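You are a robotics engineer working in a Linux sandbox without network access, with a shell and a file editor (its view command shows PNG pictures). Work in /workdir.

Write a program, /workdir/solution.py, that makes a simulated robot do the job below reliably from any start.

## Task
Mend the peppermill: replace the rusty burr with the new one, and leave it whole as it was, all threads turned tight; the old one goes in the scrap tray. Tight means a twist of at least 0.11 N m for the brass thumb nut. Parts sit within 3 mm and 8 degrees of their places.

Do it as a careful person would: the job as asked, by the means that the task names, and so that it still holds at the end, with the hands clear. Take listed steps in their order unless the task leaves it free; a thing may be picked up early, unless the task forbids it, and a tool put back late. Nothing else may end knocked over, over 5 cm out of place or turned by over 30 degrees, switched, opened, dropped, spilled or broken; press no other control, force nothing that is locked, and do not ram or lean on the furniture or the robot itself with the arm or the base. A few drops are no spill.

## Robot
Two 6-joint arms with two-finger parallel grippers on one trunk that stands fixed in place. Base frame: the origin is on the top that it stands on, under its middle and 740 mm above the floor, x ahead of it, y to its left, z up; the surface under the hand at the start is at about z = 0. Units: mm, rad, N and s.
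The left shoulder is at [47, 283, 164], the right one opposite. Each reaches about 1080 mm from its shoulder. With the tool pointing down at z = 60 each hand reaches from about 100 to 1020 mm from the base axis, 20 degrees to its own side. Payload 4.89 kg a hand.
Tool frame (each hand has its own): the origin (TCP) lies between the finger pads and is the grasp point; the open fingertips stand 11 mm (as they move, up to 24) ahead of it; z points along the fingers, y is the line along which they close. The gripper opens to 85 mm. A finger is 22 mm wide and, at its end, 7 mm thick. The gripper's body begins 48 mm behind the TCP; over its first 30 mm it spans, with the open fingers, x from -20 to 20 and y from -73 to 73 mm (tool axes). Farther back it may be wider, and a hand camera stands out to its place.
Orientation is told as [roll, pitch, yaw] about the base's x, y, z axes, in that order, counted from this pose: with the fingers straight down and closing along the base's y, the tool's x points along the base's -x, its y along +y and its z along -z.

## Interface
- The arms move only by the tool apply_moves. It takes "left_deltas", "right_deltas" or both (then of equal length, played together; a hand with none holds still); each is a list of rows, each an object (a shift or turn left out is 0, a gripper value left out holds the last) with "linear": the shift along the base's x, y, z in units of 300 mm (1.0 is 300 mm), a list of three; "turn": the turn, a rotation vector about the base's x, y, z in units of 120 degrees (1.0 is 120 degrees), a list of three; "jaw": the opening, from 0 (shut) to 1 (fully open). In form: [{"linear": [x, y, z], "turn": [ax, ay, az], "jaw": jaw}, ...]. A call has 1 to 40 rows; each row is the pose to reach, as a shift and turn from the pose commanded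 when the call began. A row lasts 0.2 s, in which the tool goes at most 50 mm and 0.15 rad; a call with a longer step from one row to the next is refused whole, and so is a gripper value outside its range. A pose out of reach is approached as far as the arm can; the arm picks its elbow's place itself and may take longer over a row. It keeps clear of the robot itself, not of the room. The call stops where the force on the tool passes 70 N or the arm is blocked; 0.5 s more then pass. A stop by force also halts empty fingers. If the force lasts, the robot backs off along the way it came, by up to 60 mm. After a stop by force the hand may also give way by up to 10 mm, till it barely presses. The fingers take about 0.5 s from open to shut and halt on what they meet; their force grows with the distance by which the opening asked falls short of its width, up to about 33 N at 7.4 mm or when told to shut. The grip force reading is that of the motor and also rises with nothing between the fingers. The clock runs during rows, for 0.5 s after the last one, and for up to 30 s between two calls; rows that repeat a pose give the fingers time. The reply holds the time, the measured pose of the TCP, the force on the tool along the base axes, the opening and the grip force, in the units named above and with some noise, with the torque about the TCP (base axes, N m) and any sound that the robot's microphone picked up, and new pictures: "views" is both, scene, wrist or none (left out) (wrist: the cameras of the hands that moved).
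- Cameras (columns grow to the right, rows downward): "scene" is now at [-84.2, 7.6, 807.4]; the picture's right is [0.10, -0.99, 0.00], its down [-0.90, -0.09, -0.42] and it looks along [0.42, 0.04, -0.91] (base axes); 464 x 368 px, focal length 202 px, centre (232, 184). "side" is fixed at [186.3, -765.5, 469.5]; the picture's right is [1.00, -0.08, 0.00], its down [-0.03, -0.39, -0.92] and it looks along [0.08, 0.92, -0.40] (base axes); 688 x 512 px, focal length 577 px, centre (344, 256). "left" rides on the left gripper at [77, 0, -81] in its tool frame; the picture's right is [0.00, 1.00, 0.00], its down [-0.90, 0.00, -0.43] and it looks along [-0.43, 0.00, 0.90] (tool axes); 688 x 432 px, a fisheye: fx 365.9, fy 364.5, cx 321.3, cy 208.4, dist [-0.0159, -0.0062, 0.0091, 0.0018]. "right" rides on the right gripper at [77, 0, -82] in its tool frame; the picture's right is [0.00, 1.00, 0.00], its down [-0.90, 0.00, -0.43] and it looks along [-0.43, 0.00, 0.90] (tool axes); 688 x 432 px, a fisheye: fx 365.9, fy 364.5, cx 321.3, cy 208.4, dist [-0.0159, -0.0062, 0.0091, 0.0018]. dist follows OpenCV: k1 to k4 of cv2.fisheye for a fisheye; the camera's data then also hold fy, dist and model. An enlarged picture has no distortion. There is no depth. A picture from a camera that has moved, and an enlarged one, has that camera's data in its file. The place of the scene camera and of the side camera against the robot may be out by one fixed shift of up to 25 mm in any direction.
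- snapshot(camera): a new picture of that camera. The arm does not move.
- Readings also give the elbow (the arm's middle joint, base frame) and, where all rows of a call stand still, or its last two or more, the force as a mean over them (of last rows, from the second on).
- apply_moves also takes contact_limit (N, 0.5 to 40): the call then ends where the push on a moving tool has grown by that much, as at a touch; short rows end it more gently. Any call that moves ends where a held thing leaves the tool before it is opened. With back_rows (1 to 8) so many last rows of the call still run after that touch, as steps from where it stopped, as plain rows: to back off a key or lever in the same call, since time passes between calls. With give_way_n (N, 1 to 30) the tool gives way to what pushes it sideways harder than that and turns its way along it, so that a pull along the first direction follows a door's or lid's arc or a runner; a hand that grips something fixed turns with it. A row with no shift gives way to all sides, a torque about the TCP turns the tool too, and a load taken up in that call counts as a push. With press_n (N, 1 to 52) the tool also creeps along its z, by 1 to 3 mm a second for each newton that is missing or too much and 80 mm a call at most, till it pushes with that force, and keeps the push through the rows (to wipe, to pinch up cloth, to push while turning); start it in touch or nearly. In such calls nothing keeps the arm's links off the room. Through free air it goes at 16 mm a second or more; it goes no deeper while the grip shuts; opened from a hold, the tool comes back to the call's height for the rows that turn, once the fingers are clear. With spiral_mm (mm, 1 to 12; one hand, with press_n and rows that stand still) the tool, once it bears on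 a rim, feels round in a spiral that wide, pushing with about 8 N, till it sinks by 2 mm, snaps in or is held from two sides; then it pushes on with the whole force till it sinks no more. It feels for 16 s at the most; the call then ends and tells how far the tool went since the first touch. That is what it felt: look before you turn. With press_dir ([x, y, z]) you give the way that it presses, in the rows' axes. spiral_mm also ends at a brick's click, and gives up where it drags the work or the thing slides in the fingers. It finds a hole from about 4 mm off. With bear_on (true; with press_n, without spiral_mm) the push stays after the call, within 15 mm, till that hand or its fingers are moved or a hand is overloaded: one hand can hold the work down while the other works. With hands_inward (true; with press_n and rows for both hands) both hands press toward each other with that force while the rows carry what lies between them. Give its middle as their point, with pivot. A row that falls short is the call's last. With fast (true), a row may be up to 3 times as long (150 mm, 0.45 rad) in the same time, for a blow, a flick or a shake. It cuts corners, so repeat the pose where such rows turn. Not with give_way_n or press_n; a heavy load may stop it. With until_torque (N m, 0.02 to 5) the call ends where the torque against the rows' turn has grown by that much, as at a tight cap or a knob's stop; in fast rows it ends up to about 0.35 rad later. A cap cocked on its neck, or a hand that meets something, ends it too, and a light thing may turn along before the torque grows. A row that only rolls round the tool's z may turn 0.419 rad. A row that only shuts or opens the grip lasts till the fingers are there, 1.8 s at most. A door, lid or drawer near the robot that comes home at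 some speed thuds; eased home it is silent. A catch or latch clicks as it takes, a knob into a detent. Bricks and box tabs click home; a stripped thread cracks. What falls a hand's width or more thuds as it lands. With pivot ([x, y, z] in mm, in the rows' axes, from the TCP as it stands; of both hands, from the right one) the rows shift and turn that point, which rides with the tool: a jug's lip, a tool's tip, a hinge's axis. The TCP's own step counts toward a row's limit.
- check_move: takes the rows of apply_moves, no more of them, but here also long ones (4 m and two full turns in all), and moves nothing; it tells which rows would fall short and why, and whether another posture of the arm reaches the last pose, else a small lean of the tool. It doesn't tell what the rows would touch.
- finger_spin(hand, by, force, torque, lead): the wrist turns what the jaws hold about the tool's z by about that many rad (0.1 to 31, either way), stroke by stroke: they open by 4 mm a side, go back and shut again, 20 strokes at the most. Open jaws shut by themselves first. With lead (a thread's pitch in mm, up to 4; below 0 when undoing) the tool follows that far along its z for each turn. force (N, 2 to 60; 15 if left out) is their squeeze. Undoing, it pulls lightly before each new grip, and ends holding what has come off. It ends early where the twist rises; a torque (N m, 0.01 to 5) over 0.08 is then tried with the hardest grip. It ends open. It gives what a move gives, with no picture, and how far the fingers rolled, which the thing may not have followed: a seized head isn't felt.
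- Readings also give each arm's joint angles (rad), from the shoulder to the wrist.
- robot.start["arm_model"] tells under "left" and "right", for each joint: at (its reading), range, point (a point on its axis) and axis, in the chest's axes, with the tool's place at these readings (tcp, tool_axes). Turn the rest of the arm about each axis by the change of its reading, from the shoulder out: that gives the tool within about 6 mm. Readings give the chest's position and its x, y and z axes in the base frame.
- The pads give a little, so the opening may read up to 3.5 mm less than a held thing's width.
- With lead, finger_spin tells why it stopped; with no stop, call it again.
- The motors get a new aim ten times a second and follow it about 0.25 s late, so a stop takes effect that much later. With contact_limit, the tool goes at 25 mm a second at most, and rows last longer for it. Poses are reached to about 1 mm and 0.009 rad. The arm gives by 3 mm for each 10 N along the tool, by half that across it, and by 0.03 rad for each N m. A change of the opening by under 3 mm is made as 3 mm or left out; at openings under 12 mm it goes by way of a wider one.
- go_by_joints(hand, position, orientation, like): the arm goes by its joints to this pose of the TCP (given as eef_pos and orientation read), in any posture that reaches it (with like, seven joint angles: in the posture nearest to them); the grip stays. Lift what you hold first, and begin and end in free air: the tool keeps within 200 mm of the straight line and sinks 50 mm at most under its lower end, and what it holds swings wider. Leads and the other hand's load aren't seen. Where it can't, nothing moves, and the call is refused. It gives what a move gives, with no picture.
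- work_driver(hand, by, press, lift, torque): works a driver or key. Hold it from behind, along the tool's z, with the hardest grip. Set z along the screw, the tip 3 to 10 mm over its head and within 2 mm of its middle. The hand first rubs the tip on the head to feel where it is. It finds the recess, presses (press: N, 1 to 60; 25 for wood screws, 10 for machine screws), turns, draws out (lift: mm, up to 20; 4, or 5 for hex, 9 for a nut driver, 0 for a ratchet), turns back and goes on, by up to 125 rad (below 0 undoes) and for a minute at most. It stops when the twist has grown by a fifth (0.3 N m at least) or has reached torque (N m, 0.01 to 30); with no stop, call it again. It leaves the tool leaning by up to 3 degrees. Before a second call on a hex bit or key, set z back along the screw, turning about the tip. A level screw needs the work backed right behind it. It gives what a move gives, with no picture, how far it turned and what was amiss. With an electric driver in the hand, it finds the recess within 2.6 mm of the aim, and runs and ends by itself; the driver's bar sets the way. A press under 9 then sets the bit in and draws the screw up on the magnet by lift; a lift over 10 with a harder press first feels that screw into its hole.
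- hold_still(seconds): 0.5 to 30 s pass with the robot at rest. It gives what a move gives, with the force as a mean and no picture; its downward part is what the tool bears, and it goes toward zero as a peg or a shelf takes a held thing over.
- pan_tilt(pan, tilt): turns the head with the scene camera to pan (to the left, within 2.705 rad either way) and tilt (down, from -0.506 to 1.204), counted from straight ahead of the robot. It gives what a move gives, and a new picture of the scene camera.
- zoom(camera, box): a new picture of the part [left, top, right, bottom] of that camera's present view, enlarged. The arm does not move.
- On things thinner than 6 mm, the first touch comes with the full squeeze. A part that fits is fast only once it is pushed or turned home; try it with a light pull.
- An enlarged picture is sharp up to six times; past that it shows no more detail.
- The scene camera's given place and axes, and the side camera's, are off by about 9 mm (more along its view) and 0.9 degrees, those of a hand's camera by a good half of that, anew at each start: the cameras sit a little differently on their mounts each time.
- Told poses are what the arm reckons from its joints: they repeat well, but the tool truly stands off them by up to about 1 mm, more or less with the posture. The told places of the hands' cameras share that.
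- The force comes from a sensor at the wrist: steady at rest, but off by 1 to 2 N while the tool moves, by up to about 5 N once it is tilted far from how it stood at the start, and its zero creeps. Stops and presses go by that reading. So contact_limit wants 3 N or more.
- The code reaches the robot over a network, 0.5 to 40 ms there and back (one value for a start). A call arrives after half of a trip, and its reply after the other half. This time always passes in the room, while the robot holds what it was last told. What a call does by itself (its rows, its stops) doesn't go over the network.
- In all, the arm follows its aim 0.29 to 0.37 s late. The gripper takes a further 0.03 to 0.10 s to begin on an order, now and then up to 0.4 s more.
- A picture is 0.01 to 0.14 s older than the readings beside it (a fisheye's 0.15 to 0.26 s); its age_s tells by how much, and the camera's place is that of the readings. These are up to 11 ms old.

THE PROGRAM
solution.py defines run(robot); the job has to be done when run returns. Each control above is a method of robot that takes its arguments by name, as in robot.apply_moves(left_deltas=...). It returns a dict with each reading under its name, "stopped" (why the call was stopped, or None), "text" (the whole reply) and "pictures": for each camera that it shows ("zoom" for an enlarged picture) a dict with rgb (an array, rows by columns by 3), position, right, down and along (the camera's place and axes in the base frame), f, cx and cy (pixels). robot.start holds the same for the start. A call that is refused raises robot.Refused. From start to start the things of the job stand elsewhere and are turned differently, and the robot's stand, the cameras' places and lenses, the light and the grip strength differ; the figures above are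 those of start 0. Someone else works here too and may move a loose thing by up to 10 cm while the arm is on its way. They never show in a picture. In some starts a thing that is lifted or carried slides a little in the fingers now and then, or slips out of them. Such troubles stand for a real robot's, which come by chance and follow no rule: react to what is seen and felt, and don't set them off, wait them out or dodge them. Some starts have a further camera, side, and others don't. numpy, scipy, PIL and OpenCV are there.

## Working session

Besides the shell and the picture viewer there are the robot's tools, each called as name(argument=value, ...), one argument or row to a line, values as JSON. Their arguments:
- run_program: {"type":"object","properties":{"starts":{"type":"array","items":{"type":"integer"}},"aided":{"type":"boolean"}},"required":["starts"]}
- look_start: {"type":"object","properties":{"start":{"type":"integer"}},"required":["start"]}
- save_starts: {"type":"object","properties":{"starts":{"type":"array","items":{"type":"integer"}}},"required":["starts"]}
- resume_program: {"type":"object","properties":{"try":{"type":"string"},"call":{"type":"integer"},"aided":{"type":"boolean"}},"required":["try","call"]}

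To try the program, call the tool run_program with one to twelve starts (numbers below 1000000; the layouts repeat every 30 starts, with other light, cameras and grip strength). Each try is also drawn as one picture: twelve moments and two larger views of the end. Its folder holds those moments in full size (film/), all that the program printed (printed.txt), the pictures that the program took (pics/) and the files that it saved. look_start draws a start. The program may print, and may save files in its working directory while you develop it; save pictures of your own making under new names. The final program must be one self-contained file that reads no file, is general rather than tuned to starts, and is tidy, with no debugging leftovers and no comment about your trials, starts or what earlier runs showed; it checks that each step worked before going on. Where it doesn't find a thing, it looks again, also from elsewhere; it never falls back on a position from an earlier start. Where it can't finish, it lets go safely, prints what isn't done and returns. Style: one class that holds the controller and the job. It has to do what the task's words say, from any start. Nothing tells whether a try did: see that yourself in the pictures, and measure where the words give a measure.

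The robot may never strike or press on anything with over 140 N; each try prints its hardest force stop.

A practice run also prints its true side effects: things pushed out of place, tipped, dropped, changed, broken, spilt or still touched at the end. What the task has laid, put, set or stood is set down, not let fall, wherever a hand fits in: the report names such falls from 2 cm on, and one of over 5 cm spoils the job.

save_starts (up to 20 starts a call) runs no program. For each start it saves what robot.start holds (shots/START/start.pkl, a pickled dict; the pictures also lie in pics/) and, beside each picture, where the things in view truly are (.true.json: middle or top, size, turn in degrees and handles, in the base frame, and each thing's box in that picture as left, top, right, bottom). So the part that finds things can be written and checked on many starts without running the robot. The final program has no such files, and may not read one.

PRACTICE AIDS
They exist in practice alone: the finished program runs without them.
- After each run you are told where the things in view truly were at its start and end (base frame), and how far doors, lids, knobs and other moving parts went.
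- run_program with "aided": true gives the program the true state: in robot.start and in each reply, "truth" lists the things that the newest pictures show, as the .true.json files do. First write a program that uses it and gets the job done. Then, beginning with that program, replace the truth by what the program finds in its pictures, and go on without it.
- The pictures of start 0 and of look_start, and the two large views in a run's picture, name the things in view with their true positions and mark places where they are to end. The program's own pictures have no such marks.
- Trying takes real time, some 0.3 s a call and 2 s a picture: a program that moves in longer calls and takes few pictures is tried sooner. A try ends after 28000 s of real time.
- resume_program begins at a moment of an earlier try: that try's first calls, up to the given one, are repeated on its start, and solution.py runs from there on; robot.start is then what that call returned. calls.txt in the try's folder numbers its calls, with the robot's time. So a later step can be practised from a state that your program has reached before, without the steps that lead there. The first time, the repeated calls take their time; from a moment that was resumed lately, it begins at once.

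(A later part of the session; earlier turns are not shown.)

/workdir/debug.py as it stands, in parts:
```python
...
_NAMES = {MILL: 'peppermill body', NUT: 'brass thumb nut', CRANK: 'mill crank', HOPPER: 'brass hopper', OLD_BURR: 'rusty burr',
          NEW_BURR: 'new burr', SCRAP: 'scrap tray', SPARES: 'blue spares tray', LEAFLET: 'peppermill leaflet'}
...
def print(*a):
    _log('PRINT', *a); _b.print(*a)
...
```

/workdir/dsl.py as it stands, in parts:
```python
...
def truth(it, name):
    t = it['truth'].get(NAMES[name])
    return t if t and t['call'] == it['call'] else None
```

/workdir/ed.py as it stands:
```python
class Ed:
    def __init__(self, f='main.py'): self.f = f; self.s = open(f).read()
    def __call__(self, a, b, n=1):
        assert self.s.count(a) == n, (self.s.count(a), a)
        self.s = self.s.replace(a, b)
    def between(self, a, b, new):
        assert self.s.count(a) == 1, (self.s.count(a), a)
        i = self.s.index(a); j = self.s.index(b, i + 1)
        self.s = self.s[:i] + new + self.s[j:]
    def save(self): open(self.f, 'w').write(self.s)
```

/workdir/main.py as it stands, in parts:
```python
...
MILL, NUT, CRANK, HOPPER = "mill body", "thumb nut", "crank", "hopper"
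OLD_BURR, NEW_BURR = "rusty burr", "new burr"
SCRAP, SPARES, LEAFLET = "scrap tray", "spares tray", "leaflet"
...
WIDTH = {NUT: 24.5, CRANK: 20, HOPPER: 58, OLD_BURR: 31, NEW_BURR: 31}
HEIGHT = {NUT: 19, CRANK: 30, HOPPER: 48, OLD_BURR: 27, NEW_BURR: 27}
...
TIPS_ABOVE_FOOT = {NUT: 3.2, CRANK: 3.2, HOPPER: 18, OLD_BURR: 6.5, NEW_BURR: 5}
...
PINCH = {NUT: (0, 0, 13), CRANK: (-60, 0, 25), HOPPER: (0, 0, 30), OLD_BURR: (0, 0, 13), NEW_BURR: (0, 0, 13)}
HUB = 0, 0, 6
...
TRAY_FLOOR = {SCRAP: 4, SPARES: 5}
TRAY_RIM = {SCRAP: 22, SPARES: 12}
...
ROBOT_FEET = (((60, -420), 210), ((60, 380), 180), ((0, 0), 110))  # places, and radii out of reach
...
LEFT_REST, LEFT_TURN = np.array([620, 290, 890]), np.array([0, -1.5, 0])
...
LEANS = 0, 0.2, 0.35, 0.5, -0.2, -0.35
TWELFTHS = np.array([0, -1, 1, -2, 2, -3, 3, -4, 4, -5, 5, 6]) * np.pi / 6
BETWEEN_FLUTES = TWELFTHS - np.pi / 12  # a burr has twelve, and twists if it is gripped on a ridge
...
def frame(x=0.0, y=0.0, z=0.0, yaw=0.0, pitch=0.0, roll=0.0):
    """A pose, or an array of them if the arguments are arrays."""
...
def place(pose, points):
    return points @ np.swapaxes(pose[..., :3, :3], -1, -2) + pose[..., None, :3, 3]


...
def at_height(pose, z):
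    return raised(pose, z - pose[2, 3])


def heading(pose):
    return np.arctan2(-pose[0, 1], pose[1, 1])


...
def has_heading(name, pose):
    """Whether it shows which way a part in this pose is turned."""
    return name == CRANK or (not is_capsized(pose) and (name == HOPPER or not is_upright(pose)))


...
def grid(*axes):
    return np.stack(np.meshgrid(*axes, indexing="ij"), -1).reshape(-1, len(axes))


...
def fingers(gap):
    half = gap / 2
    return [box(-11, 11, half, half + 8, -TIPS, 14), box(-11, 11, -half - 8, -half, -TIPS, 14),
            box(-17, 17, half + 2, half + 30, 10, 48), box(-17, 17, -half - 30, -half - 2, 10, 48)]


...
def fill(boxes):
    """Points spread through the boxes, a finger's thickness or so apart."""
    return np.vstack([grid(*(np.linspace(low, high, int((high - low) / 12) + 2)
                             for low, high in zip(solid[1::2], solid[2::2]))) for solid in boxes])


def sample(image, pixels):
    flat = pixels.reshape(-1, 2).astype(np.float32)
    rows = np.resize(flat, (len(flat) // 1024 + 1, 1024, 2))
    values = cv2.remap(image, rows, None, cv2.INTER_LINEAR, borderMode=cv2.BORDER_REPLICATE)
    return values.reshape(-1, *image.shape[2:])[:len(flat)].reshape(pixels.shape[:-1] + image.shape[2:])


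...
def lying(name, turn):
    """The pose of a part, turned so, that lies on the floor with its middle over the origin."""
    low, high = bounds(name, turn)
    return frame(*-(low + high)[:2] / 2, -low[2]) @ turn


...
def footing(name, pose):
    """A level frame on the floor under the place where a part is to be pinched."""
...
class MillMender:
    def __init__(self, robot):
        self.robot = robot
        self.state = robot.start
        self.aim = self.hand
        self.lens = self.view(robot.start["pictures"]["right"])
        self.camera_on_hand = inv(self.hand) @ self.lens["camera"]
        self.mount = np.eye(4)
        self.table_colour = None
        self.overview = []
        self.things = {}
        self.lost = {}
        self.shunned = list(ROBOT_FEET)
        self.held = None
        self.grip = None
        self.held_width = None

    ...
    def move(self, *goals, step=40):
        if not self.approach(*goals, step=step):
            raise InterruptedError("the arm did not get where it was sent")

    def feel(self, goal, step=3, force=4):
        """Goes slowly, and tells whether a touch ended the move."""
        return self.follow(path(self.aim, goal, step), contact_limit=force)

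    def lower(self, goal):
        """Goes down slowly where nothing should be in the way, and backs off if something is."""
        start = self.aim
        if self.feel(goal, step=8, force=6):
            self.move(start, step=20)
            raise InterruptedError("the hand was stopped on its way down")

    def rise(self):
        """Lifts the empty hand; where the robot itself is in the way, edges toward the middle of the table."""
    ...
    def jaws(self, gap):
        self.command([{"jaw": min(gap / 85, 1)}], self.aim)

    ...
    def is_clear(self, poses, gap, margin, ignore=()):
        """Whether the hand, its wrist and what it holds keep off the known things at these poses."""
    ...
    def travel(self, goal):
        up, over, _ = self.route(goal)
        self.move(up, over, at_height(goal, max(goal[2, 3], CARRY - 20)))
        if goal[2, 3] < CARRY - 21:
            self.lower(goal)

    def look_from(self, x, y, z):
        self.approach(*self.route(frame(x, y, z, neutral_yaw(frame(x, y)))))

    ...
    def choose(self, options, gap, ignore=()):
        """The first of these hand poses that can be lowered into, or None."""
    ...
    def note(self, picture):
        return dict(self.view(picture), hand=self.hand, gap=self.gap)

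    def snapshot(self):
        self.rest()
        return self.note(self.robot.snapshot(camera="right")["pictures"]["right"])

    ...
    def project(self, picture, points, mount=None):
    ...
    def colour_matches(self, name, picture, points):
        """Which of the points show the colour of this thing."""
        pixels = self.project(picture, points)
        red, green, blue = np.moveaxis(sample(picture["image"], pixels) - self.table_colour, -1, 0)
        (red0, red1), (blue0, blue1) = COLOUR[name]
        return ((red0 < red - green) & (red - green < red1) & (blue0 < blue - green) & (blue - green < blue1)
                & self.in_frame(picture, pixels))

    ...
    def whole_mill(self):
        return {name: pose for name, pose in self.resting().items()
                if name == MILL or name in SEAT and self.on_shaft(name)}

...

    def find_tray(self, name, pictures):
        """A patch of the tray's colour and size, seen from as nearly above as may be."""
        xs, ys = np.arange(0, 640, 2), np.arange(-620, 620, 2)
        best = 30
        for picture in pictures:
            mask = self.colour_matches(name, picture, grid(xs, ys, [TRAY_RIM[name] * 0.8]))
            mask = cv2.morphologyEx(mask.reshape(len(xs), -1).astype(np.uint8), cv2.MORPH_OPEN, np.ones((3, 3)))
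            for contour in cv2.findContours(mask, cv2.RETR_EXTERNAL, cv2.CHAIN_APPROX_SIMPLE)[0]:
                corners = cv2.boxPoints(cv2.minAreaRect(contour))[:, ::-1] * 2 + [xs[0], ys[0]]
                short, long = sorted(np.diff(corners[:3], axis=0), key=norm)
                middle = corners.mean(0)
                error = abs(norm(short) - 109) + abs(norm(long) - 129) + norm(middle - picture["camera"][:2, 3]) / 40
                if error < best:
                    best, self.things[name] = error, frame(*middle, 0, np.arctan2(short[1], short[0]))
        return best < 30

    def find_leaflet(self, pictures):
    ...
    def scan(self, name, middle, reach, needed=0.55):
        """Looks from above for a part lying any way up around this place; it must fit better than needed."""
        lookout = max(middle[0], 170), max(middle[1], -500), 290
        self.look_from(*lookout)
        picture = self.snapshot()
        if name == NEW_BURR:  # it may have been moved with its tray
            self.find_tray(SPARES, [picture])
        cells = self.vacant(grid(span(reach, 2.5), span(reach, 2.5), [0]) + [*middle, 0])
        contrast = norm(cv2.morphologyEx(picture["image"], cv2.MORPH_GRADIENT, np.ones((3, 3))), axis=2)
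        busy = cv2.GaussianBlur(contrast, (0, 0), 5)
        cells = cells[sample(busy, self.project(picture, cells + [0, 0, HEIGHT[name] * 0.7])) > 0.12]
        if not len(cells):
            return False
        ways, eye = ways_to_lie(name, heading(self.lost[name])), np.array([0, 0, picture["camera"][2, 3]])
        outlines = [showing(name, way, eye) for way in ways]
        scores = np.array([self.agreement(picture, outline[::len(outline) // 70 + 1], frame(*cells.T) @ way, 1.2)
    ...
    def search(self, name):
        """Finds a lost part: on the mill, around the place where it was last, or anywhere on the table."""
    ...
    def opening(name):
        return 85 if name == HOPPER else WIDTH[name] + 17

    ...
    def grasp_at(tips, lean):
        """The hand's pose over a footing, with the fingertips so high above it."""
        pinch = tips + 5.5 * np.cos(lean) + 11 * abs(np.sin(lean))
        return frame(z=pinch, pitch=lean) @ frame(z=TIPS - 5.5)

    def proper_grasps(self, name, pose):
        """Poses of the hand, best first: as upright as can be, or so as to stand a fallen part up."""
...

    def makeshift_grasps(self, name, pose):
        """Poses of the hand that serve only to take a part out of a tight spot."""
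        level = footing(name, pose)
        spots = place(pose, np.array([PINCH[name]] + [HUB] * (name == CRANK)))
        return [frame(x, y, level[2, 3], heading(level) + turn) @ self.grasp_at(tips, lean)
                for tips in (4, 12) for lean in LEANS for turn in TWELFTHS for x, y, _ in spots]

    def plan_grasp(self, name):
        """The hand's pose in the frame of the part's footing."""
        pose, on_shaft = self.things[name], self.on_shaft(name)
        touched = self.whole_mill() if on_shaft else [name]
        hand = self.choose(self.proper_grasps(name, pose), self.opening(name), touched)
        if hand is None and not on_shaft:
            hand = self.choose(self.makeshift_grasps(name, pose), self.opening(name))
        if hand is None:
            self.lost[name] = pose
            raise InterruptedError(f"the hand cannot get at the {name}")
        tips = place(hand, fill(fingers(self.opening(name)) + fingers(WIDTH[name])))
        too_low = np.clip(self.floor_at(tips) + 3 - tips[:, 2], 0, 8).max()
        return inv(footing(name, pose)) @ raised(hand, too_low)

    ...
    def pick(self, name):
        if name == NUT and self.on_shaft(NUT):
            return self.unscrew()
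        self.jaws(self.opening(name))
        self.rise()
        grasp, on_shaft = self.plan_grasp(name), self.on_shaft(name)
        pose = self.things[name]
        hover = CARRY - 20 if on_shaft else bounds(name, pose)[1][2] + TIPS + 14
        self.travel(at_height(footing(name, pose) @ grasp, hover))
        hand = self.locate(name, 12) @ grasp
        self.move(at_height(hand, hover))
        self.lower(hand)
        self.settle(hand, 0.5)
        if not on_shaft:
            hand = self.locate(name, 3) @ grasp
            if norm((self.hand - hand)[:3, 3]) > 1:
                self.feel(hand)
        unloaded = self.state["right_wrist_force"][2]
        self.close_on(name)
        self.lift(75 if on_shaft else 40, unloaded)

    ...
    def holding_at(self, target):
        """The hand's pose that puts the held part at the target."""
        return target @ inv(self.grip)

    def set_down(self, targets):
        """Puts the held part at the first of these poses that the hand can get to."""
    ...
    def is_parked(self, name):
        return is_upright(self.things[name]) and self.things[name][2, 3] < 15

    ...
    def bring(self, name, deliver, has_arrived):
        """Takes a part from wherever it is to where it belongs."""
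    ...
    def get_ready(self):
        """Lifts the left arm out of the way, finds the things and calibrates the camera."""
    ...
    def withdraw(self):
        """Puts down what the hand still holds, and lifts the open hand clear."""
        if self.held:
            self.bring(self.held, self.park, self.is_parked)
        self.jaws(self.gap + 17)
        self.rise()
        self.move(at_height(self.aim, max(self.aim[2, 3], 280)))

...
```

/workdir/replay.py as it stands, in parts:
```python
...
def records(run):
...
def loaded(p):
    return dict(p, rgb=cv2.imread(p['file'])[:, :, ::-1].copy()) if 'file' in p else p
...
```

```bash
cd /workdir && md5sum main.py solution.py v/main_v10.py && cat > t20.py <<'EOF'
"""How well find_tray places a tray from single snapshots, against its own size error."""
import glob, re, sys, numpy as np, cv2
from numpy.linalg import norm
import main as S, replay
rows = []
for d in sorted(glob.glob('runs/055_*') + glob.glob('runs/049_*')):
    recs = replay.records(d)
    m = re.search(r'mount \(([^)]*)\)', open(d + '/log.txt').read()).group(1).replace('|', '').split()
    m = list(map(float, m)); mount = S.frame(*m[:3], *np.radians(m[3:]))
    class R: start = recs[0][2]
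    job = S.MillMender(R); job.mount = mount; truth = {}; n = 0
    for i, (name, kw, r) in enumerate(recs):
        for t in r.get('truth') or []: truth[t['name']] = t
        if 'right_eef_pos' in r: job.state = r
        if name != 'snapshot': continue
        n += 1
        if n > 25: break
        pic = job.note(replay.loaded(r['pictures']['right']))
        if n <= 2:
            ground = S.grid(np.arange(100, 450, 10), np.arange(-400, 400, 10), [0])
            job.table_colour = np.median(S.sample(pic['image'], job.project(pic, ground)), axis=0)
        for tray, tn in ((S.SCRAP, 'scrap tray'), (S.SPARES, 'blue spares tray')):
            if tn not in truth: continue
            xs, ys = np.arange(0, 640, 2), np.arange(-620, 620, 2)
            mask = job.colour_matches(tray, pic, S.grid(xs, ys, [S.TRAY_RIM[tray] * 0.8]))
            mask = cv2.morphologyEx(mask.reshape(len(xs), -1).astype(np.uint8), cv2.MORPH_OPEN, np.ones((3, 3)))
            for contour in cv2.findContours(mask, cv2.RETR_EXTERNAL, cv2.CHAIN_APPROX_SIMPLE)[0]:
                corners = cv2.boxPoints(cv2.minAreaRect(contour))[:, ::-1] * 2 + [xs[0], ys[0]]
                short, long = sorted(np.diff(corners[:3], axis=0), key=norm); middle = corners.mean(0)
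                error = abs(norm(short) - 109) + abs(norm(long) - 129) + norm(middle - pic['camera'][:2, 3]) / 40
                if error < 30:
                    t = truth[tn]; dy = (np.degrees(np.arctan2(short[1], short[0])) - t['yaw'] + 45) % 90 - 45
                    rows.append((tray == S.SPARES, error, norm(middle - t['centre'][:2]), abs(dy)))
rows = np.array(rows)
for k in (0, 1):
    for lo, hi in ((0, 6), (6, 9), (9, 12), (12, 16), (16, 22), (22, 30)):
        s = rows[(rows[:, 0] == k) & (rows[:, 1] >= lo) & (rows[:, 1] < hi)]
        if len(s): print('spares' if k else 'scrap', lo, hi, len(s), 'pos med %.1f max %.1f  yaw max %.1f' % (np.median(s[:, 2]), s[:, 2].max(), s[:, 3].max()))
print(truth['blue spares tray'], truth['scrap tray'])
EOF
python3 t20.py
```

```text
4c9ecb097884ca6dcb7c21c44b86802c  main.py
4c9ecb097884ca6dcb7c21c44b86802c  solution.py
4c9ecb097884ca6dcb7c21c44b86802c  v/main_v10.py
scrap 0 6 20 pos med 1.1 max 2.1  yaw max 1.5
scrap 6 9 27 pos med 1.0 max 2.6  yaw max 0.6
scrap 12 16 29 pos med 3.0 max 4.2  yaw max 1.0
scrap 16 22 28 pos med 2.9 max 13.4  yaw max 1.2
scrap 22 30 15 pos med 5.0 max 15.4  yaw max 1.3
spares 0 6 22 pos med 1.1 max 2.4  yaw max 0.9
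spares 6 9 15 pos med 1.5 max 2.6  yaw max 1.0
spares 9 12 19 pos med 1.7 max 3.1  yaw max 0.9
spares 12 16 13 pos med 2.0 max 4.8  yaw max 1.0
spares 16 22 14 pos med 2.3 max 6.4  yaw max 1.6
spares 22 30 4 pos med 11.2 max 701.8  yaw max 6.0
{'name': 'blue spares tray', 'centre': [251.0, -247.0, 6.0], 'size': [110.0, 130.0, 12.0], 'yaw': -91.0, 'tilt': 0, 'foot_top_z': [0.0, 12.0]} {'name': 'scrap tray', 'centre': [266.0, 332.0, 11.0], 'size': [110.0, 130.0, 22.0], 'yaw': -96.0, 'tilt': 0, 'foot_top_z': [0.0, 22.0]}
```

```bash
cd /workdir && cat > e62.py <<'EOF'
from ed import Ed
rep=Ed()
rep('''    def find_tray(self, name, pictures):''','''    def find_tray(self, name, pictures, tolerance=30):''')
rep('''        best = 30
''','''        best = tolerance
''')
rep('''        return best < 30
''','''        return best < tolerance
''')
rep('''        if name == NEW_BURR:  # it may have been moved with its tray
            self.find_tray(SPARES, [picture])
''','''        for other in TRAY_FLOOR:  # a tray may have been moved as well
            self.find_tray(other, [picture], 14)
''')
rep('''        self.shunned = list(ROBOT_FEET)
''','''        self.shunned = list(ROBOT_FEET)
        self.blocked = []
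''')
rep.between('''    def makeshift_grasps(self, name, pose):''', '''        if hand is None:
            self.lost[name] = pose''', '''    def makeshift_grasps(self, name, pose, tips):
        """Poses of the hand that serve only to take a part out of a tight spot, the squarest first."""
        level = footing(name, pose)
        spots = place(pose, np.array([PINCH[name], HUB] if name == CRANK else [(0, 0, HEIGHT[name] / 2)]))
        ways = grid(LEANS, np.r_[TWELFTHS, BETWEEN_FLUTES], [0, 5.5, -5.5])
        cost = abs(ways[:, 0]) + abs(np.sin(2 * ways[:, 1])) * has_heading(name, pose) + abs(ways[:, 2]) / 30
        return [frame(x, y, level[2, 3], heading(level) + turn) @ frame(x=aside) @ self.grasp_at(tips, lean)
                for lean, turn, aside in ways[np.argsort(cost, kind="stable")] for x, y, _ in spots]

    def usable(self, name, hands, touched):
        """Those grasps that were not blocked before, and whose closing fingers catch nothing else."""
        gaps = np.linspace(min(WIDTH[name], HEIGHT[name]), self.opening(name), 3)
        return [hand for hand in hands
                if all(norm((hand - other) * [1, 1, 1, 0.02]) > 0.4 for other in self.blocked)
                and all(self.is_clear(hand[None], gap, 2, touched) for gap in gaps)]

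    def plan_grasp(self, name):
        """The hand's pose in the frame of the part's footing."""
        pose, on_shaft, gap = self.things[name], self.on_shaft(name), self.opening(name)
        touched = self.whole_mill() if on_shaft else [name]
        hand = self.choose(self.usable(name, self.proper_grasps(name, pose), touched), gap, touched)
        for height in (4, 12):
            if hand is None and not on_shaft:
                hand = self.choose(self.usable(name, self.makeshift_grasps(name, pose, height), touched), gap)
''')
rep('''fill(fingers(self.opening(name)) + fingers(WIDTH[name])))''','''fill(fingers(gap) + fingers(WIDTH[name])))''')
rep('''        self.move(at_height(hand, hover))
        self.lower(hand)
''','''        self.move(at_height(hand, hover))
        try:
            self.lower(hand)
        except InterruptedError:
            self.blocked.append(hand)
            self.lost[name] = pose
            raise
''')
rep.save()
EOF
PYTHONPATH=. python3 e62.py && awk 'length > 120' main.py; sed -n 70,140p debug.py
cat > x_rim.py <<'EOF'

class Resumed(MillMender):
    def run(self):
        self.get_ready()
        self.lost[NUT] = frame(290, -130)
        self.bring(NUT, self.park, self.is_parked)
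        self.withdraw()
MillMender = Resumed
EOF
cat main.py debug.py x_rim.py > solution.py && python3 -c "import solution" && echo ok
```

```text
            if len(a[0]) > 1: _log('adjust', np.round(r[0], 3).tolist(), _f(r[1]))
        elif m == 'is_part':
            face = place(a[2], (FACE if is_upright(a[2]) else CORE)[a[0]][:, :3]); c = np.median(sample(a[1]['image'], self.project(a[1], face)) - self.table_colour, axis=0)
            _log('is_part', a[0], r, 'q %.2f' % a[3], 'col %.2f' % self.colour_matches(a[0], a[1], face).mean(), 'rg %.2f bg %.2f g %.2f' % (c[0] - c[1], c[2] - c[1], c[1]))
        elif m == 'sweep':
            if len(a[1]) > 1: _log('sweep', np.round(r[0][0], 2).tolist(), '%.2f' % r[1])
        elif m == 'choose': _log('choose', _f(r))
        else:
            extra = _truth(self, name) if m in ('see_mill', 'calibrate', 'find_mill', 'measure_grip', 'locate', 'measure_nut', 'find_tray', 'find_leaflet', 'search') else ''
            if m == 'measure_grip': extra = 'grip ' + _p(self.grip) + ' ' + extra
            if m == 'calibrate': extra = 'mount ' + _p(self.mount) + ' ' + extra
            if r is not None or extra: _log('<%s' % m, _f(r), 'cpu %.1f' % (_time.process_time() - t0), extra)
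        return r
    g.__name__ = m
    setattr(MillMender, m, g)
for _m in ('get_ready survey find_tray find_leaflet find_mill calibrate see_mill see_on_shaft see_resting measure_grip scan search plan_grasp locate pick '
           'close_on let_go set_down park scrap fit bring grip_nut measure_nut nut_comes_off unscrew torque_up run_down tighten withdraw match is_part choose adjust sweep '
           'changed_spots lift find_fallen stand_up check_end crank_is_straight straighten_crank').split():
    if hasattr(MillMender, _m): _wrapm(_m)
_note = MillMender.note
MillMender.note = lambda self, picture: dict(_note(self, picture), call=self.robot.n)


def run(robot, log='log.txt', hook=None):
    global _LOG
    _LOG = open(log, 'w'); _depth[0] = 0
    rec = _Rec(robot)
    job = MillMender(rec)
    if hook: hook(job)
    try:
        job.run()
    except Exception:
        _log(_tb.format_exc()); _b.print(_tb.format_exc()[-600:])
    _log('END calls', rec.n, 'clock', job.state['clock'], 'cpu', _time.process_time())
    if rec._out is not None:
        import lzma
        open('rec.pkl', 'wb').write(lzma.compress(_pickle.dumps(rec._out)))
    return job
ok
```

resume_program(
  try="058_start185",
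  call=155,
  aided=true,
)

```text
start 185: the program ran to its end; ended at 276 s after 1 calls; force stops 0; side effects: none; picture: runs/060_start185/film.png
truly, at the start (base frame, mm): peppermill body middle [211.0, 100.0, 69.0], turned -94.0 degrees; new burr middle [230.0, -177.0, 19.0], turned -114.0 degrees; brass hopper middle [211.0, 100.0, 89.0], turned -94.0 degrees; mill crank middle [209.0, 69.0, 130.0], turned -94.0 degrees; brass thumb nut middle [211.0, 100.0, 137.0], turned -94.0 degrees; rusty burr middle [211.0, 100.0, 79.0], turned -94.0 degrees; mill scrap top [222.0, 345.0, 4.0], turned -113.0 degrees; peppermill leaflet middle [445.0, 56.0, 133.0], turned -86.0 degrees
truly, at the end (base frame, mm): peppermill body middle [211.0, 100.0, 69.0], turned -94.0 degrees; new burr middle [226.0, -172.0, 19.0], turned -121.0 degrees; brass hopper middle [211.0, 100.0, 89.0], turned -94.0 degrees; mill crank middle [209.0, 68.0, 128.0], turned -94.0 degrees; brass thumb nut middle [290.0, -132.0, 13.0], turned 117.0 degrees; rusty burr middle [211.0, 100.0, 79.0], turned -94.0 degrees; mill scrap top [222.0, 345.0, 4.0], turned -113.0 degrees; blue spares tray middle [224.0, -172.0, 6.0], turned -124.0 degrees; peppermill leaflet middle [445.0, 56.0, 133.0], turned -86.0 degrees
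ready
    self.state = self.robot.apply_moves(left_deltas=[row(shift * share, LEFT_TURN * share) for share in shares])
                 ~~~~~~~~~~~~~~~~~~~~~~^^^^^^^^^^^^^^^^^^^^^^^^^^^^^^^^^^^^^^^^^^^^^^^^^^^^^^^^^^^^^^^^^^^^^^^^^
  File "solution.py", line 1460, in call
    r = getattr(self._r, name)(**kw); self.n += 1; self._keep(name, kw, r)
           ~~~~~~~~~~~~^^
Refused: row 1 steps farther than a row can; nothing moved
```

```bash
cd /workdir && cat > e63.py <<'EOF'
from ed import Ed
rep=Ed()
rep('''np.linspace(0, 1, int(norm(shift) / 40) + 2)[1:]''','''np.linspace(0, 1, int(max(norm(shift) / 40, norm(LEFT_TURN) / 0.13)) + 2)[1:]''')
rep.save()
EOF
PYTHONPATH=. python3 e63.py && awk 'length > 120' main.py; echo "LEFT_TURN = np.zeros(3)" >> x_rim.py; cat main.py debug.py x_rim.py > solution.py && python3 -c "import solution" && echo ok
```

```text
ok
```

resume_program(
  try="058_start185",
  call=155,
  aided=true,
)

```text
start 185: the program ran to its end; ended at 420 s after 79 calls; force stops 0; side effects: none; picture: runs/061_start185/film.png
truly, at the start (base frame, mm): peppermill body middle [211.0, 100.0, 69.0], turned -94.0 degrees; new burr middle [230.0, -177.0, 19.0], turned -114.0 degrees; brass hopper middle [211.0, 100.0, 89.0], turned -94.0 degrees; mill crank middle [209.0, 69.0, 130.0], turned -94.0 degrees; brass thumb nut middle [211.0, 100.0, 137.0], turned -94.0 degrees; rusty burr middle [211.0, 100.0, 79.0], turned -94.0 degrees; mill scrap top [222.0, 345.0, 4.0], turned -113.0 degrees; peppermill leaflet middle [445.0, 56.0, 133.0], turned -86.0 degrees
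truly, at the end (base frame, mm): peppermill body middle [211.0, 100.0, 69.0], turned -94.0 degrees; new burr middle [226.0, -172.0, 19.0], turned -121.0 degrees; brass hopper middle [211.0, 100.0, 89.0], turned -94.0 degrees; mill crank middle [209.0, 68.0, 128.0], turned -94.0 degrees; brass thumb nut middle [405.0, -303.0, 10.0], turned -7.0 degrees; mill scrap top [222.0, 345.0, 4.0], turned -113.0 degrees; blue spares tray middle [224.0, -172.0, 6.0], turned -124.0 degrees; peppermill leaflet middle [445.0, 56.0, 133.0], turned -86.0 degrees
```

```bash
cd /workdir && cat > x_tight.py <<'EOF'

class Tight(MillMender):
    forced = None
    def proper_grasps(self, name, pose):
        if self.forced is None: return super().proper_grasps(name, pose)
        return [footing(name, pose) @ frame(yaw=t) @ self.grasp_at(TIPS_ABOVE_FOOT[name], self.forced) for t in BETWEEN_FLUTES]
    def edges(self, r):
        out = []
        for what in r.permutation(KINDS):
            thing = what.replace(' inside', ''); T = self.things[thing]
            for k in r.permutation(4):
                if thing == LEAFLET: E = T @ frame(0, r.uniform(-170, 170), 0, np.pi)
                else:
                    half = 50 if thing == MILL else (55, 65)[k % 2]
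                    E = T @ frame(yaw=k * np.pi / 2) @ (frame(half - 3, r.uniform(-15, 15), TRAY_FLOOR[thing], np.pi) if 'inside' in what else frame(half, r.uniform(-35, 35)))
                out.append((str(what), E))
        return out
    def truth_now(self):
        return {n: np.r_[self.robot.truth[_NAMES[n]]['centre'][:2], self.robot.truth[_NAMES[n]]['yaw']] for n in (MILL, SCRAP, SPARES, LEAFLET) if _NAMES[n] in self.robot.truth}
    def stage(self, name, r):
        down = r.random() < 0.7; R = WIDTH[name] / 2 + 0.4
        self.forced = -0.5 if down else None
        try: self.pick(name)
        finally: self.forced = None
        for what, E in self.edges(r):
            far = 75 if what == MILL else 48
            pushes = [E @ frame(2 * R + off, 0, 0, yaw) @ self.grasp_at(5, lean) for off, yaw, lean in ((7.5, 1.571, 0), (7.5, -1.571, 0), (11, np.pi, 0), (11, 0, 0), (11, np.pi, -0.25), (11, 0, 0.25))]
            held, self.held = self.held, None; self.lost[name] = self.things[name]
            push = self.choose(pushes, 0, [SCRAP, SPARES]); self.held = held; del self.lost[name]
            if push is None: continue
            targets = [E @ frame(far) @ lying(name, frame(yaw=y, pitch=1.0 * down) @ self.grip) for y in (1.571, -1.571)]
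            targets = [t for t in targets if self.choose([self.holding_at(t)], self.opening(name)) is not None]
            if targets: break
        else: raise RuntimeError('no staging')
        if down: self.grip = self.grip.copy(); hp, self.holds_properly = self.holds_properly, lambda: False
        try: self.set_down(targets)
        finally: self.__dict__.pop('holds_properly', None)
        self.lost[name] = E @ frame(R)
        self.rise(); self.jaws(0)
        back = frame(*(E[:3, 0] * (far - R + 14))) @ push
        self.travel(back); self.feel(push, step=3, force=5); self.move(frame(*(E[:3, 0] * 6)) @ self.aim); self.rise()
        return what, down, (E @ frame(R))[:2, 3]
    def run(self):
        self.get_ready()
        r = np.random.default_rng(int(abs(self.things[MILL][0, 3]) * 1000) + SEED)
        name = NUT if r.random() < 0.55 else NEW_BURR
        for k in range(TRIALS):
            try:
                self.bring(name, self.park, self.is_parked)
                what, down, spot = self.stage(name, r)
            except InterruptedError as e:
                print('staging:', e); continue
            self.jaws(85); self.look_from(300, 0, 400); self.snapshot()
            before = self.truth_now(); t = self.robot.truth[_NAMES[name]]; n0 = self.robot.n
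            print('TRIAL #%d' % n0, name, 'at', what, 'tilt', t['tilt'], 'off %.0f' % norm(spot - t['centre'][:2]))
            spot = np.array(t['centre'][:2]); self.blocked = []
            try: self.bring(name, self.park, lambda n: self.is_parked(n) and norm(self.things[n][:2, 3] - spot) > 30)
            except RuntimeError as e:
                print('  FAILED', e); break
            self.look_from(300, 0, 400); self.snapshot(); after = self.truth_now()
            print('  ok', self.robot.n - n0, 'calls; tilt', self.robot.truth[_NAMES[name]]['tilt'], {n: (after[n] - before[n]).tolist() for n in before if abs(after[n] - before[n]).max() > 1.5} or '')
        self.withdraw()
MillMender = Tight
SEED, TRIALS = 1, 5
KINDS = [SPARES, SCRAP, MILL, LEAFLET, SCRAP + ' inside']
EOF
cat main.py debug.py x_tight.py > solution.py && python3 -c "import solution" && echo ok
```

```text
ok
```

run_program(
  starts=[0,2,7,13],
  aided=true,
)

```text
start 0: the program ran to its end; ended at 530 s after 345 calls; force stops 0; side effects: mill nut is still touched; picture: runs/062_start0/film.png
truly, at the start (base frame, mm): peppermill body middle [276.0, 10.0, 69.0], turned -76.0 degrees; new burr middle [212.0, -262.0, 19.0], turned -77.0 degrees; brass hopper middle [276.0, 10.0, 89.0], turned -76.0 degrees; mill crank middle [283.0, -19.0, 130.0], turned -76.0 degrees; brass thumb nut middle [276.0, 10.0, 137.0], turned -76.0 degrees; rusty burr middle [276.0, 10.0, 79.0], turned -76.0 degrees; mill scrap top [253.0, 302.0, 4.0], turned -76.0 degrees; peppermill leaflet middle [461.0, 65.0, 133.0], turned -88.0 degrees
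truly, at the end (base frame, mm): peppermill body middle [276.0, 10.0, 69.0], turned -76.0 degrees; new burr middle [212.0, -262.0, 19.0], turned -77.0 degrees; brass hopper middle [276.0, 10.0, 89.0], turned -76.0 degrees; mill crank middle [283.0, -20.0, 128.0], turned -76.0 degrees; brass thumb nut middle [189.0, 150.0, 50.0], turned -31.0 degrees; rusty burr middle [276.0, 10.0, 79.0], turned -76.0 degrees; mill scrap top [257.0, 303.0, 4.0], turned -76.0 degrees; scrap tray middle [257.0, 303.0, 11.0], turned -76.0 degrees; peppermill leaflet middle [461.0, 65.0, 133.0], turned -88.0 degrees; blue spares tray middle [212.0, -262.0, 6.0], turned -77.0 degrees
staging: the thumb nut is not where it was
TRIAL #156 thumb nut at scrap tray inside tilt 0 off 31
  ok 40 calls; tilt 0 
TRIAL #239 thumb nut at scrap tray inside tilt 0 off 4
  ok 43 calls; tilt 0 
Traceback (most recent call last):
  File "solution.py", line 1522, in run
    job.run()
    ~~~~~~~^^
  File "solution.py", line 1579, in run
    what, down, spot = self.stage(name, r)
                       ~~~~~~~~~~^^^^^^^^^
  File "solution.py", line 1563, in stage
    else: raise RuntimeError('no staging')
          ^^^^^^^^^^^^^^^^^^^^^^^^^^^^^^^^
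RuntimeError: no staging

start 2: the program ran to its end; ended at 241 s after 176 calls; force stops 0; side effects: none; picture: runs/062_start2/film.png
truly, at the start (base frame, mm): peppermill body middle [302.0, -63.0, 69.0], turned -67.0 degrees; new burr middle [186.0, -277.0, 19.0], turned -96.0 degrees; brass hopper middle [302.0, -63.0, 89.0], turned -67.0 degrees; mill crank middle [314.0, -91.0, 130.0], turned -67.0 degrees; brass thumb nut middle [302.0, -63.0, 137.0], turned -67.0 degrees; rusty burr middle [302.0, -63.0, 79.0], turned -67.0 degrees; mill scrap top [284.0, 282.0, 4.0], turned -98.0 degrees; peppermill leaflet middle [480.0, 50.0, 133.0], turned -90.0 degrees
truly, at the end (base frame, mm): peppermill body middle [302.0, -63.0, 69.0], turned -67.0 degrees; new burr middle [249.0, 38.0, 16.0], turned 110.0 degrees; brass hopper middle [302.0, -63.0, 89.0], turned -67.0 degrees; mill crank middle [314.0, -91.0, 130.0], turned -67.0 degrees; brass thumb nut middle [302.0, -63.0, 137.0], turned -67.0 degrees; rusty burr middle [302.0, -63.0, 79.0], turned -67.0 degrees; mill scrap top [284.0, 282.0, 4.0], turned -98.0 degrees; peppermill leaflet middle [480.0, 50.0, 133.0], turned -90.0 degrees; scrap tray middle [284.0, 282.0, 11.0], turned -98.0 degrees; blue spares tray middle [186.0, -277.0, 6.0], turned -96.0 degrees
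staging: the arm did not get where it was sent
staging: the new burr slipped out of the fingers
staging: the arm did not get where it was sent
the arm did not get where it was sent; trying again
the arm did not get where it was sent; trying again
the arm did not get where it was sent; trying again
the arm did not get where it was sent; trying again
the arm did not get where it was sent; trying again
the arm did not get where it was sent; trying again
the arm did not get where it was sent; trying again
the arm did not get where it was sent; trying again
the arm did not get where it was sent; trying again
the arm did not get where it was sent; trying again
the arm did not get where it was sent; trying again
the arm did not get where it was sent; trying again
the arm did not get where it was sent; trying again
the arm did not get where it was sent; trying again
the arm did not get where it was sent; trying again
the arm did not get where it was sent; trying again
Traceback (most recent call last):
  File "solution.py", line 1522, in run
    job.run()
    ~~~~~~~^^
  File "solution.py", line 1578, in run
    self.bring(name, self.park, self.is_parked)
    ~~~~~~~~~~^^^^^^^^^^^^^^^^^^^^^^^^^^^^^^^^^
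  File "solution.py", line 1484, in g
    r = f(self, *a, **k)
  File "solution.py", line 1261, in bring
    raise RuntimeError(f"the {name} could not be brought to its place")
RuntimeError: the new burr could not be brought to its place

start 7: the program ran to its end; ended at 1083 s after 668 calls; force stops 0; side effects: none; picture: runs/062_start7/film.png
truly, at the start (base frame, mm): peppermill body middle [296.0, -23.0, 69.0], turned -52.0 degrees; new burr middle [246.0, -329.0, 19.0], turned -65.0 degrees; brass hopper middle [296.0, -23.0, 89.0], turned -52.0 degrees; mill crank middle [315.0, -47.0, 130.0], turned -52.0 degrees; brass thumb nut middle [296.0, -23.0, 137.0], turned -52.0 degrees; rusty burr middle [296.0, -23.0, 79.0], turned -52.0 degrees; mill scrap top [262.0, 328.0, 4.0], turned -123.0 degrees; peppermill leaflet middle [493.0, -78.0, 133.0], turned -90.0 degrees
truly, at the end (base frame, mm): peppermill body middle [296.0, -23.0, 69.0], turned -52.0 degrees; new burr middle [246.0, -329.0, 19.0], turned -65.0 degrees; brass hopper middle [296.0, -23.0, 89.0], turned -52.0 degrees; mill crank middle [315.0, -48.0, 128.0], turned -52.0 degrees; brass thumb nut middle [201.0, 100.0, 10.0], turned -37.0 degrees; rusty burr middle [296.0, -23.0, 79.0], turned -52.0 degrees; mill scrap top [264.0, 333.0, 4.0], turned -122.0 degrees; peppermill leaflet middle [493.0, -78.0, 133.0], turned -90.0 degrees
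TRIAL #133 thumb nut at spares tray tilt 0 off 26
  ok 44 calls; tilt 0 
TRIAL #215 thumb nut at mill body tilt 90 off 1
  ok 95 calls; tilt 0 
TRIAL #349 thumb nut at mill body tilt 0 off 1
  ok 52 calls; tilt 0 
TRIAL #476 thumb nut at mill body tilt 90 off 0
  ok 95 calls; tilt 0 
TRIAL #619 thumb nut at scrap tray tilt 0 off 6
  ok 47 calls; tilt 0

start 13: the program ran to its end; ended at 1065 s after 655 calls; force stops 0; side effects: none; picture: runs/062_start13/film.png
truly, at the start (base frame, mm): peppermill body middle [285.0, -1.0, 69.0], turned -134.0 degrees; new burr middle [251.0, -347.0, 19.0], turned -104.0 degrees; brass hopper middle [285.0, -1.0, 89.0], turned -134.0 degrees; mill crank middle [264.0, -23.0, 130.0], turned -134.0 degrees; brass thumb nut middle [285.0, -1.0, 137.0], turned -134.0 degrees; rusty burr middle [285.0, -1.0, 79.0], turned -134.0 degrees; mill scrap top [402.0, 269.0, 4.0], turned -91.0 degrees; peppermill leaflet middle [542.0, -105.0, 133.0], turned -85.0 degrees; scrap tray middle [402.0, 269.0, 11.0], turned -91.0 degrees
truly, at the end (base frame, mm): peppermill body middle [285.0, -1.0, 69.0], turned -134.0 degrees; new burr middle [248.0, -346.0, 19.0], turned -105.0 degrees; brass hopper middle [285.0, -1.0, 89.0], turned -134.0 degrees; mill crank middle [263.0, -24.0, 128.0], turned -134.0 degrees; brass thumb nut middle [169.0, -110.0, 10.0], turned 15.0 degrees; rusty burr middle [285.0, -1.0, 79.0], turned -134.0 degrees; mill scrap top [402.0, 269.0, 4.0], turned -91.0 degrees; peppermill leaflet middle [542.0, -105.0, 133.0], turned -85.0 degrees
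TRIAL #160 thumb nut at spares tray tilt 90 off 3
  ok 86 calls; tilt 0 
staging: the thumb nut is not where it was
TRIAL #308 thumb nut at mill body tilt 0 off 1
  ok 59 calls; tilt 0 
TRIAL #439 thumb nut at mill body tilt 90 off 2
  ok 106 calls; tilt 0 
TRIAL #583 thumb nut at mill body tilt 0 off 0
  ok 70 calls; tilt 0
```

```bash
cd /workdir && grep -n "RAISED\|PRINT" runs/062_start2/log.txt | head -14; awk 'NR>=50 && NR<=175' runs/062_start2/log.txt | grep -v "match pic\|is_part\|see_resting" | cut -c1-330 | head -90
```

```text
101:PRINT staging: the arm did not get where it was sent
198:<set_down RAISED InterruptedError('the new burr slipped out of the fingers')
199:PRINT staging: the new burr slipped out of the fingers
303:PRINT staging: the arm did not get where it was sent
307:  <search RAISED InterruptedError('the arm did not get where it was sent')
308:  PRINT the arm did not get where it was sent; trying again
311:  <search RAISED InterruptedError('the arm did not get where it was sent')
312:  PRINT the arm did not get where it was sent; trying again
315:  <search RAISED InterruptedError('the arm did not get where it was sent')
316:  PRINT the arm did not get where it was sent; trying again
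319:  <search RAISED InterruptedError('the arm did not get where it was sent')
320:  PRINT the arm did not get where it was sent; trying again
323:  <search RAISED InterruptedError('the arm did not get where it was sent')
324:  PRINT the arm did not get where it was sent; trying again
    .32 check 10 right hand would fall short: row 7, 8, 9, 10 (row 7: the arm would meet the robot's body; short by 4.0 mm and 0.0 rad; no clear posture reaches the last pose from here; it does with the tool turned by [-0.087, -0.244, 0.0] rad about the base axes)
    .33 check 9 right hand would fall short: row 8, 9 (row 8: the arm would meet the robot's body; short by 49.0 mm and 0.0 rad; no clear posture reaches the last pose from here; it does with the tool turned by [-0.209, -0.175, 0.0] rad about the base axes)
    .34 check 11 right hand would fall short: row 8, 9, 10, 11 (row 8: the arm would meet the robot's body; short by 6.0 mm and 0.0 rad; no clear posture reaches the last pose from here; it does with the tool turned by [-0.157, -0.209, 0.0] rad about the base axes)
    .35 check 8 right hand would fall short: row 6, 7, 8 (row 6: the arm would meet the robot's body; short by 25.0 mm and 0.0 rad; no clear posture reaches the last pose from here; it does with the tool turned by [-0.209, 0.157, 0.0] rad about the base axes)
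    .36 check 12 right hand would fall short: row 10, 11, 12 (row 10: the arm would meet the robot's body; short by 35.0 mm and 0.0 rad; another posture of the arm reaches the last pose)
    .37 check 7 right hand would fall short: row 5, 6, 7 (row 5: the arm would meet the robot's body; short by 19.0 mm and 0.0 rad; no clear posture reaches the last pose from here; it does with the tool turned by [-0.244, 0.087, 0.0] rad about the base axes)
    .38 check 13 right hand would fall short: row 12, 13 (row 12: the arm would meet the robot's body; short by 41.0 mm and 0.0 rad; no clear posture reaches the last pose from here; it does with the tool turned by [-0.087, -0.244, 0.0] rad about the base axes)
    .39 check 6 right hand would fall short: row 4, 5, 6 (row 4: the arm would meet the robot's body; short by 36.0 mm and 0.0 rad; another posture of the arm reaches the last pose)
    .40 check 6 right hand would fall short: row 3, 4, 5, 6 (row 3: the arm would meet the robot's body; short by 7.0 mm and 0.0 rad; no clear posture reaches the last pose from here; it does with the tool turned by [-0.035, 0.262, 0.0] rad about the base axes)
    .41 check 8 right hand would fall short: row 7, 8 (row 7: the arm would meet the robot's body; short by 31.0 mm and 0.0 rad; no clear posture reaches the last pose from here; it does with the tool turned by [-0.209, -0.175, 0.0] rad about the base axes)
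    .42 check 7 right hand would fall short: row 4, 5, 6, 7 (row 4: the arm would meet the robot's body; short by 4.0 mm and 0.0 rad; no clear posture reaches the last pose from here; it does with the tool turned by [-0.087, -0.244, 0.0] rad about the base axes)
    choose (186.5 -274.7 35.5 | 69.6 11.5 0.0)
  <plan_grasp (3.5 -0.9 30.5 | -15.0 11.5 -0.0) cpu 1.4 
  .46 t62 {'contact_limit': 6} [186.4, -274.9, 69.9] [0.003, 0.206, 1.215] F [0.2, 0.6, 1.1] Mz 0.02 gap 48.5  
  >locate #46 new burr 12
  <locate (186.2 -276.8 5.0 | 84.6 0.0 0.0) cpu 0.2 TRUTH#48 new burr [186.0, -277.0] yaw -96.0 tilt 0 z [5.0, 32.0] | est (186.2 -276.8 5.0 | 84.6 0.0 -0.0) err [0.2, 0.2]
  .50 t66 {'contact_limit': 6} [187.2, -273.7, 35.3] [0.004, 0.204, 1.215] F [0.2, 0.7, 1.1] Mz 0.0 gap 48.5  
  >locate #50 new burr 3
  <locate (186.1 -276.9 5.0 | 84.6 0.0 0.0) cpu 0.2 TRUTH#52 new burr [186.0, -277.0] yaw -96.0 tilt 0 z [5.0, 32.0] | est (186.1 -276.9 5.0 | 84.6 0.0 0.0) err [0.1, 0.1]
  >close_on #52 new burr
    .53 t70  [187.1, -273.7, 35.4] [0.004, 0.204, 1.215] F [0.2, 0.5, 1.4] Mz 0.01 gap 30.7  
  >lift #53 40 1.000
    .54 t72 {'contact_limit': 7} [187.3, -273.5, 75.2] [0.002, 0.204, 1.215] F [0.2, 0.7, -0.5] Mz 0.0 gap 30.7  
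choose (310.6 375.1 28.8 | 172.2 0.0 0.0)
choose (312.7 383.7 33.5 | 172.2 0.0 0.0)
choose (310.9 383.8 33.5 | -7.9 0.0 0.0)
>set_down #57 [(309.8 384.1 3.1 | -172.6 -11.2 -3.3), (313.7 383.4 3.1 | 7.4 -11.2 -3.3)]
  choose (312.7 383.7 33.5 | 172.2 0.0 0.0)
  .60 t82 {'contact_limit': 6} [312.5, 383.8, 83.1] [0.0, -0.002, 3.002] F [0.3, 0.5, -0.1] Mz 0.0 gap 30.7  
  >measure_grip #60
  <measure_grip True cpu 0.3 grip (2.3 0.0 -30.1 | 15.2 -10.5 -3.1) TRUTH#62 new burr [314.0, 383.0] yaw 7.0 tilt 12 z [48.0, 82.0] | est (310.2 384.1 53.2 | -172.7 -10.6 -3.1) err [-3.8, 1.1]
  .63 t86 {'contact_limit': 6} [312.4, 383.9, 41.1] [0.004, -0.01, 3.002] F [-0.1, -0.3, -0.1] Mz 0.01 gap 30.7  
  .64 t88 {'contact_limit': 3} [312.4, 383.9, 34.5] [0.004, -0.01, 3.002] F [-0.3, 0.4, 1.0] Mz 0.01 gap 30.7  
  >let_go #64 0.000
    .65 t89  [312.4, 383.9, 34.4] [0.004, -0.01, 3.002] F [-0.1, 0.8, 1.1] Mz 0.0 gap 48.5  
  >locate #66 new burr
  <locate (310.1 384.1 0.0 | -173.3 0.0 0.0) cpu 0.2 TRUTH#68 new burr [312.0, 384.0] yaw 7.0 tilt 0 z [0.0, 27.0] | est (310.1 384.1 0.0 | -173.3 -0.0 -0.0) err [-1.9, 0.1]
.70 t94  [312.6, 383.9, 219.8] [0.004, -0.01, 3.002] F [-0.2, -0.2, 0.6] Mz -0.01 gap 0.0  
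PRINT staging: the arm did not get where it was sent
>bring #71 new burr park is_parked
  >search #71 new burr
    .72 t96  [315.7, 413.9, 219.7] [-0.004, -0.002, 3.01] F [-0.2, 0.3, 0.6] Mz 0.0 gap 85.2  
    >scan #72 new burr [307.39, 351.97] 170
      >find_tray #75 scrap tray [pic#75] 14
      <find_tray True cpu 0.0 TRUTH#75 scrap tray [284.0, 282.0] yaw -98.0 tilt 0 z [0.0, 22.0] | est (283.6 281.7 0.0 | 82.4 0.0 0.0) err [-0.4, -0.3]
      >find_tray #75 spares tray [pic#75] 14
      <find_tray False cpu 0.0 TRUTH#58 spares tray [186.0, -277.0] yaw -96.0 tilt 0 z [0.0, 12.0] | est (185.2 -278.1 0.0 | 84.6 0.0 0.0) err [-0.8, -1.1]
      choose (309.9 384.5 120.0 | 64.1 0.0 0.0)
      .80 t113 {'contact_limit': 6} [309.7, 384.6, 119.1] [0.0, -0.007, 1.113] F [0.3, -0.2, 0.7] Mz 0.02 gap 85.2  
    <scan True cpu 9.0 
  <search None cpu 9.0 TRUTH#82 new burr [312.0, 384.0] yaw 7.0 tilt 0 z [0.0, 27.0] | est (310.9 384.5 0.1 | 82.1 0.0 0.0) err [-1.1, 0.5]
>pick #82 new burr
  .83 t118  [309.7, 384.6, 119.3] [0.002, -0.007, 1.113] F [0.4, 0.3, 1.0] Mz 0.01 gap 48.5  
  >plan_grasp #84 new burr
    choose (307.5 376.5 31.2 | 67.1 -28.6 0.0)
  <plan_grasp (-8.5 2.3 31.2 | -15.0 -28.6 0.0) cpu 0.1 
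  .87 t128 {'contact_limit': 6} [307.6, 376.8, 64.9] [0.005, -0.504, 1.166] F [-1.0, 0.1, -0.2] Mz -0.09 gap 48.5  
  >locate #87 new burr 12
```

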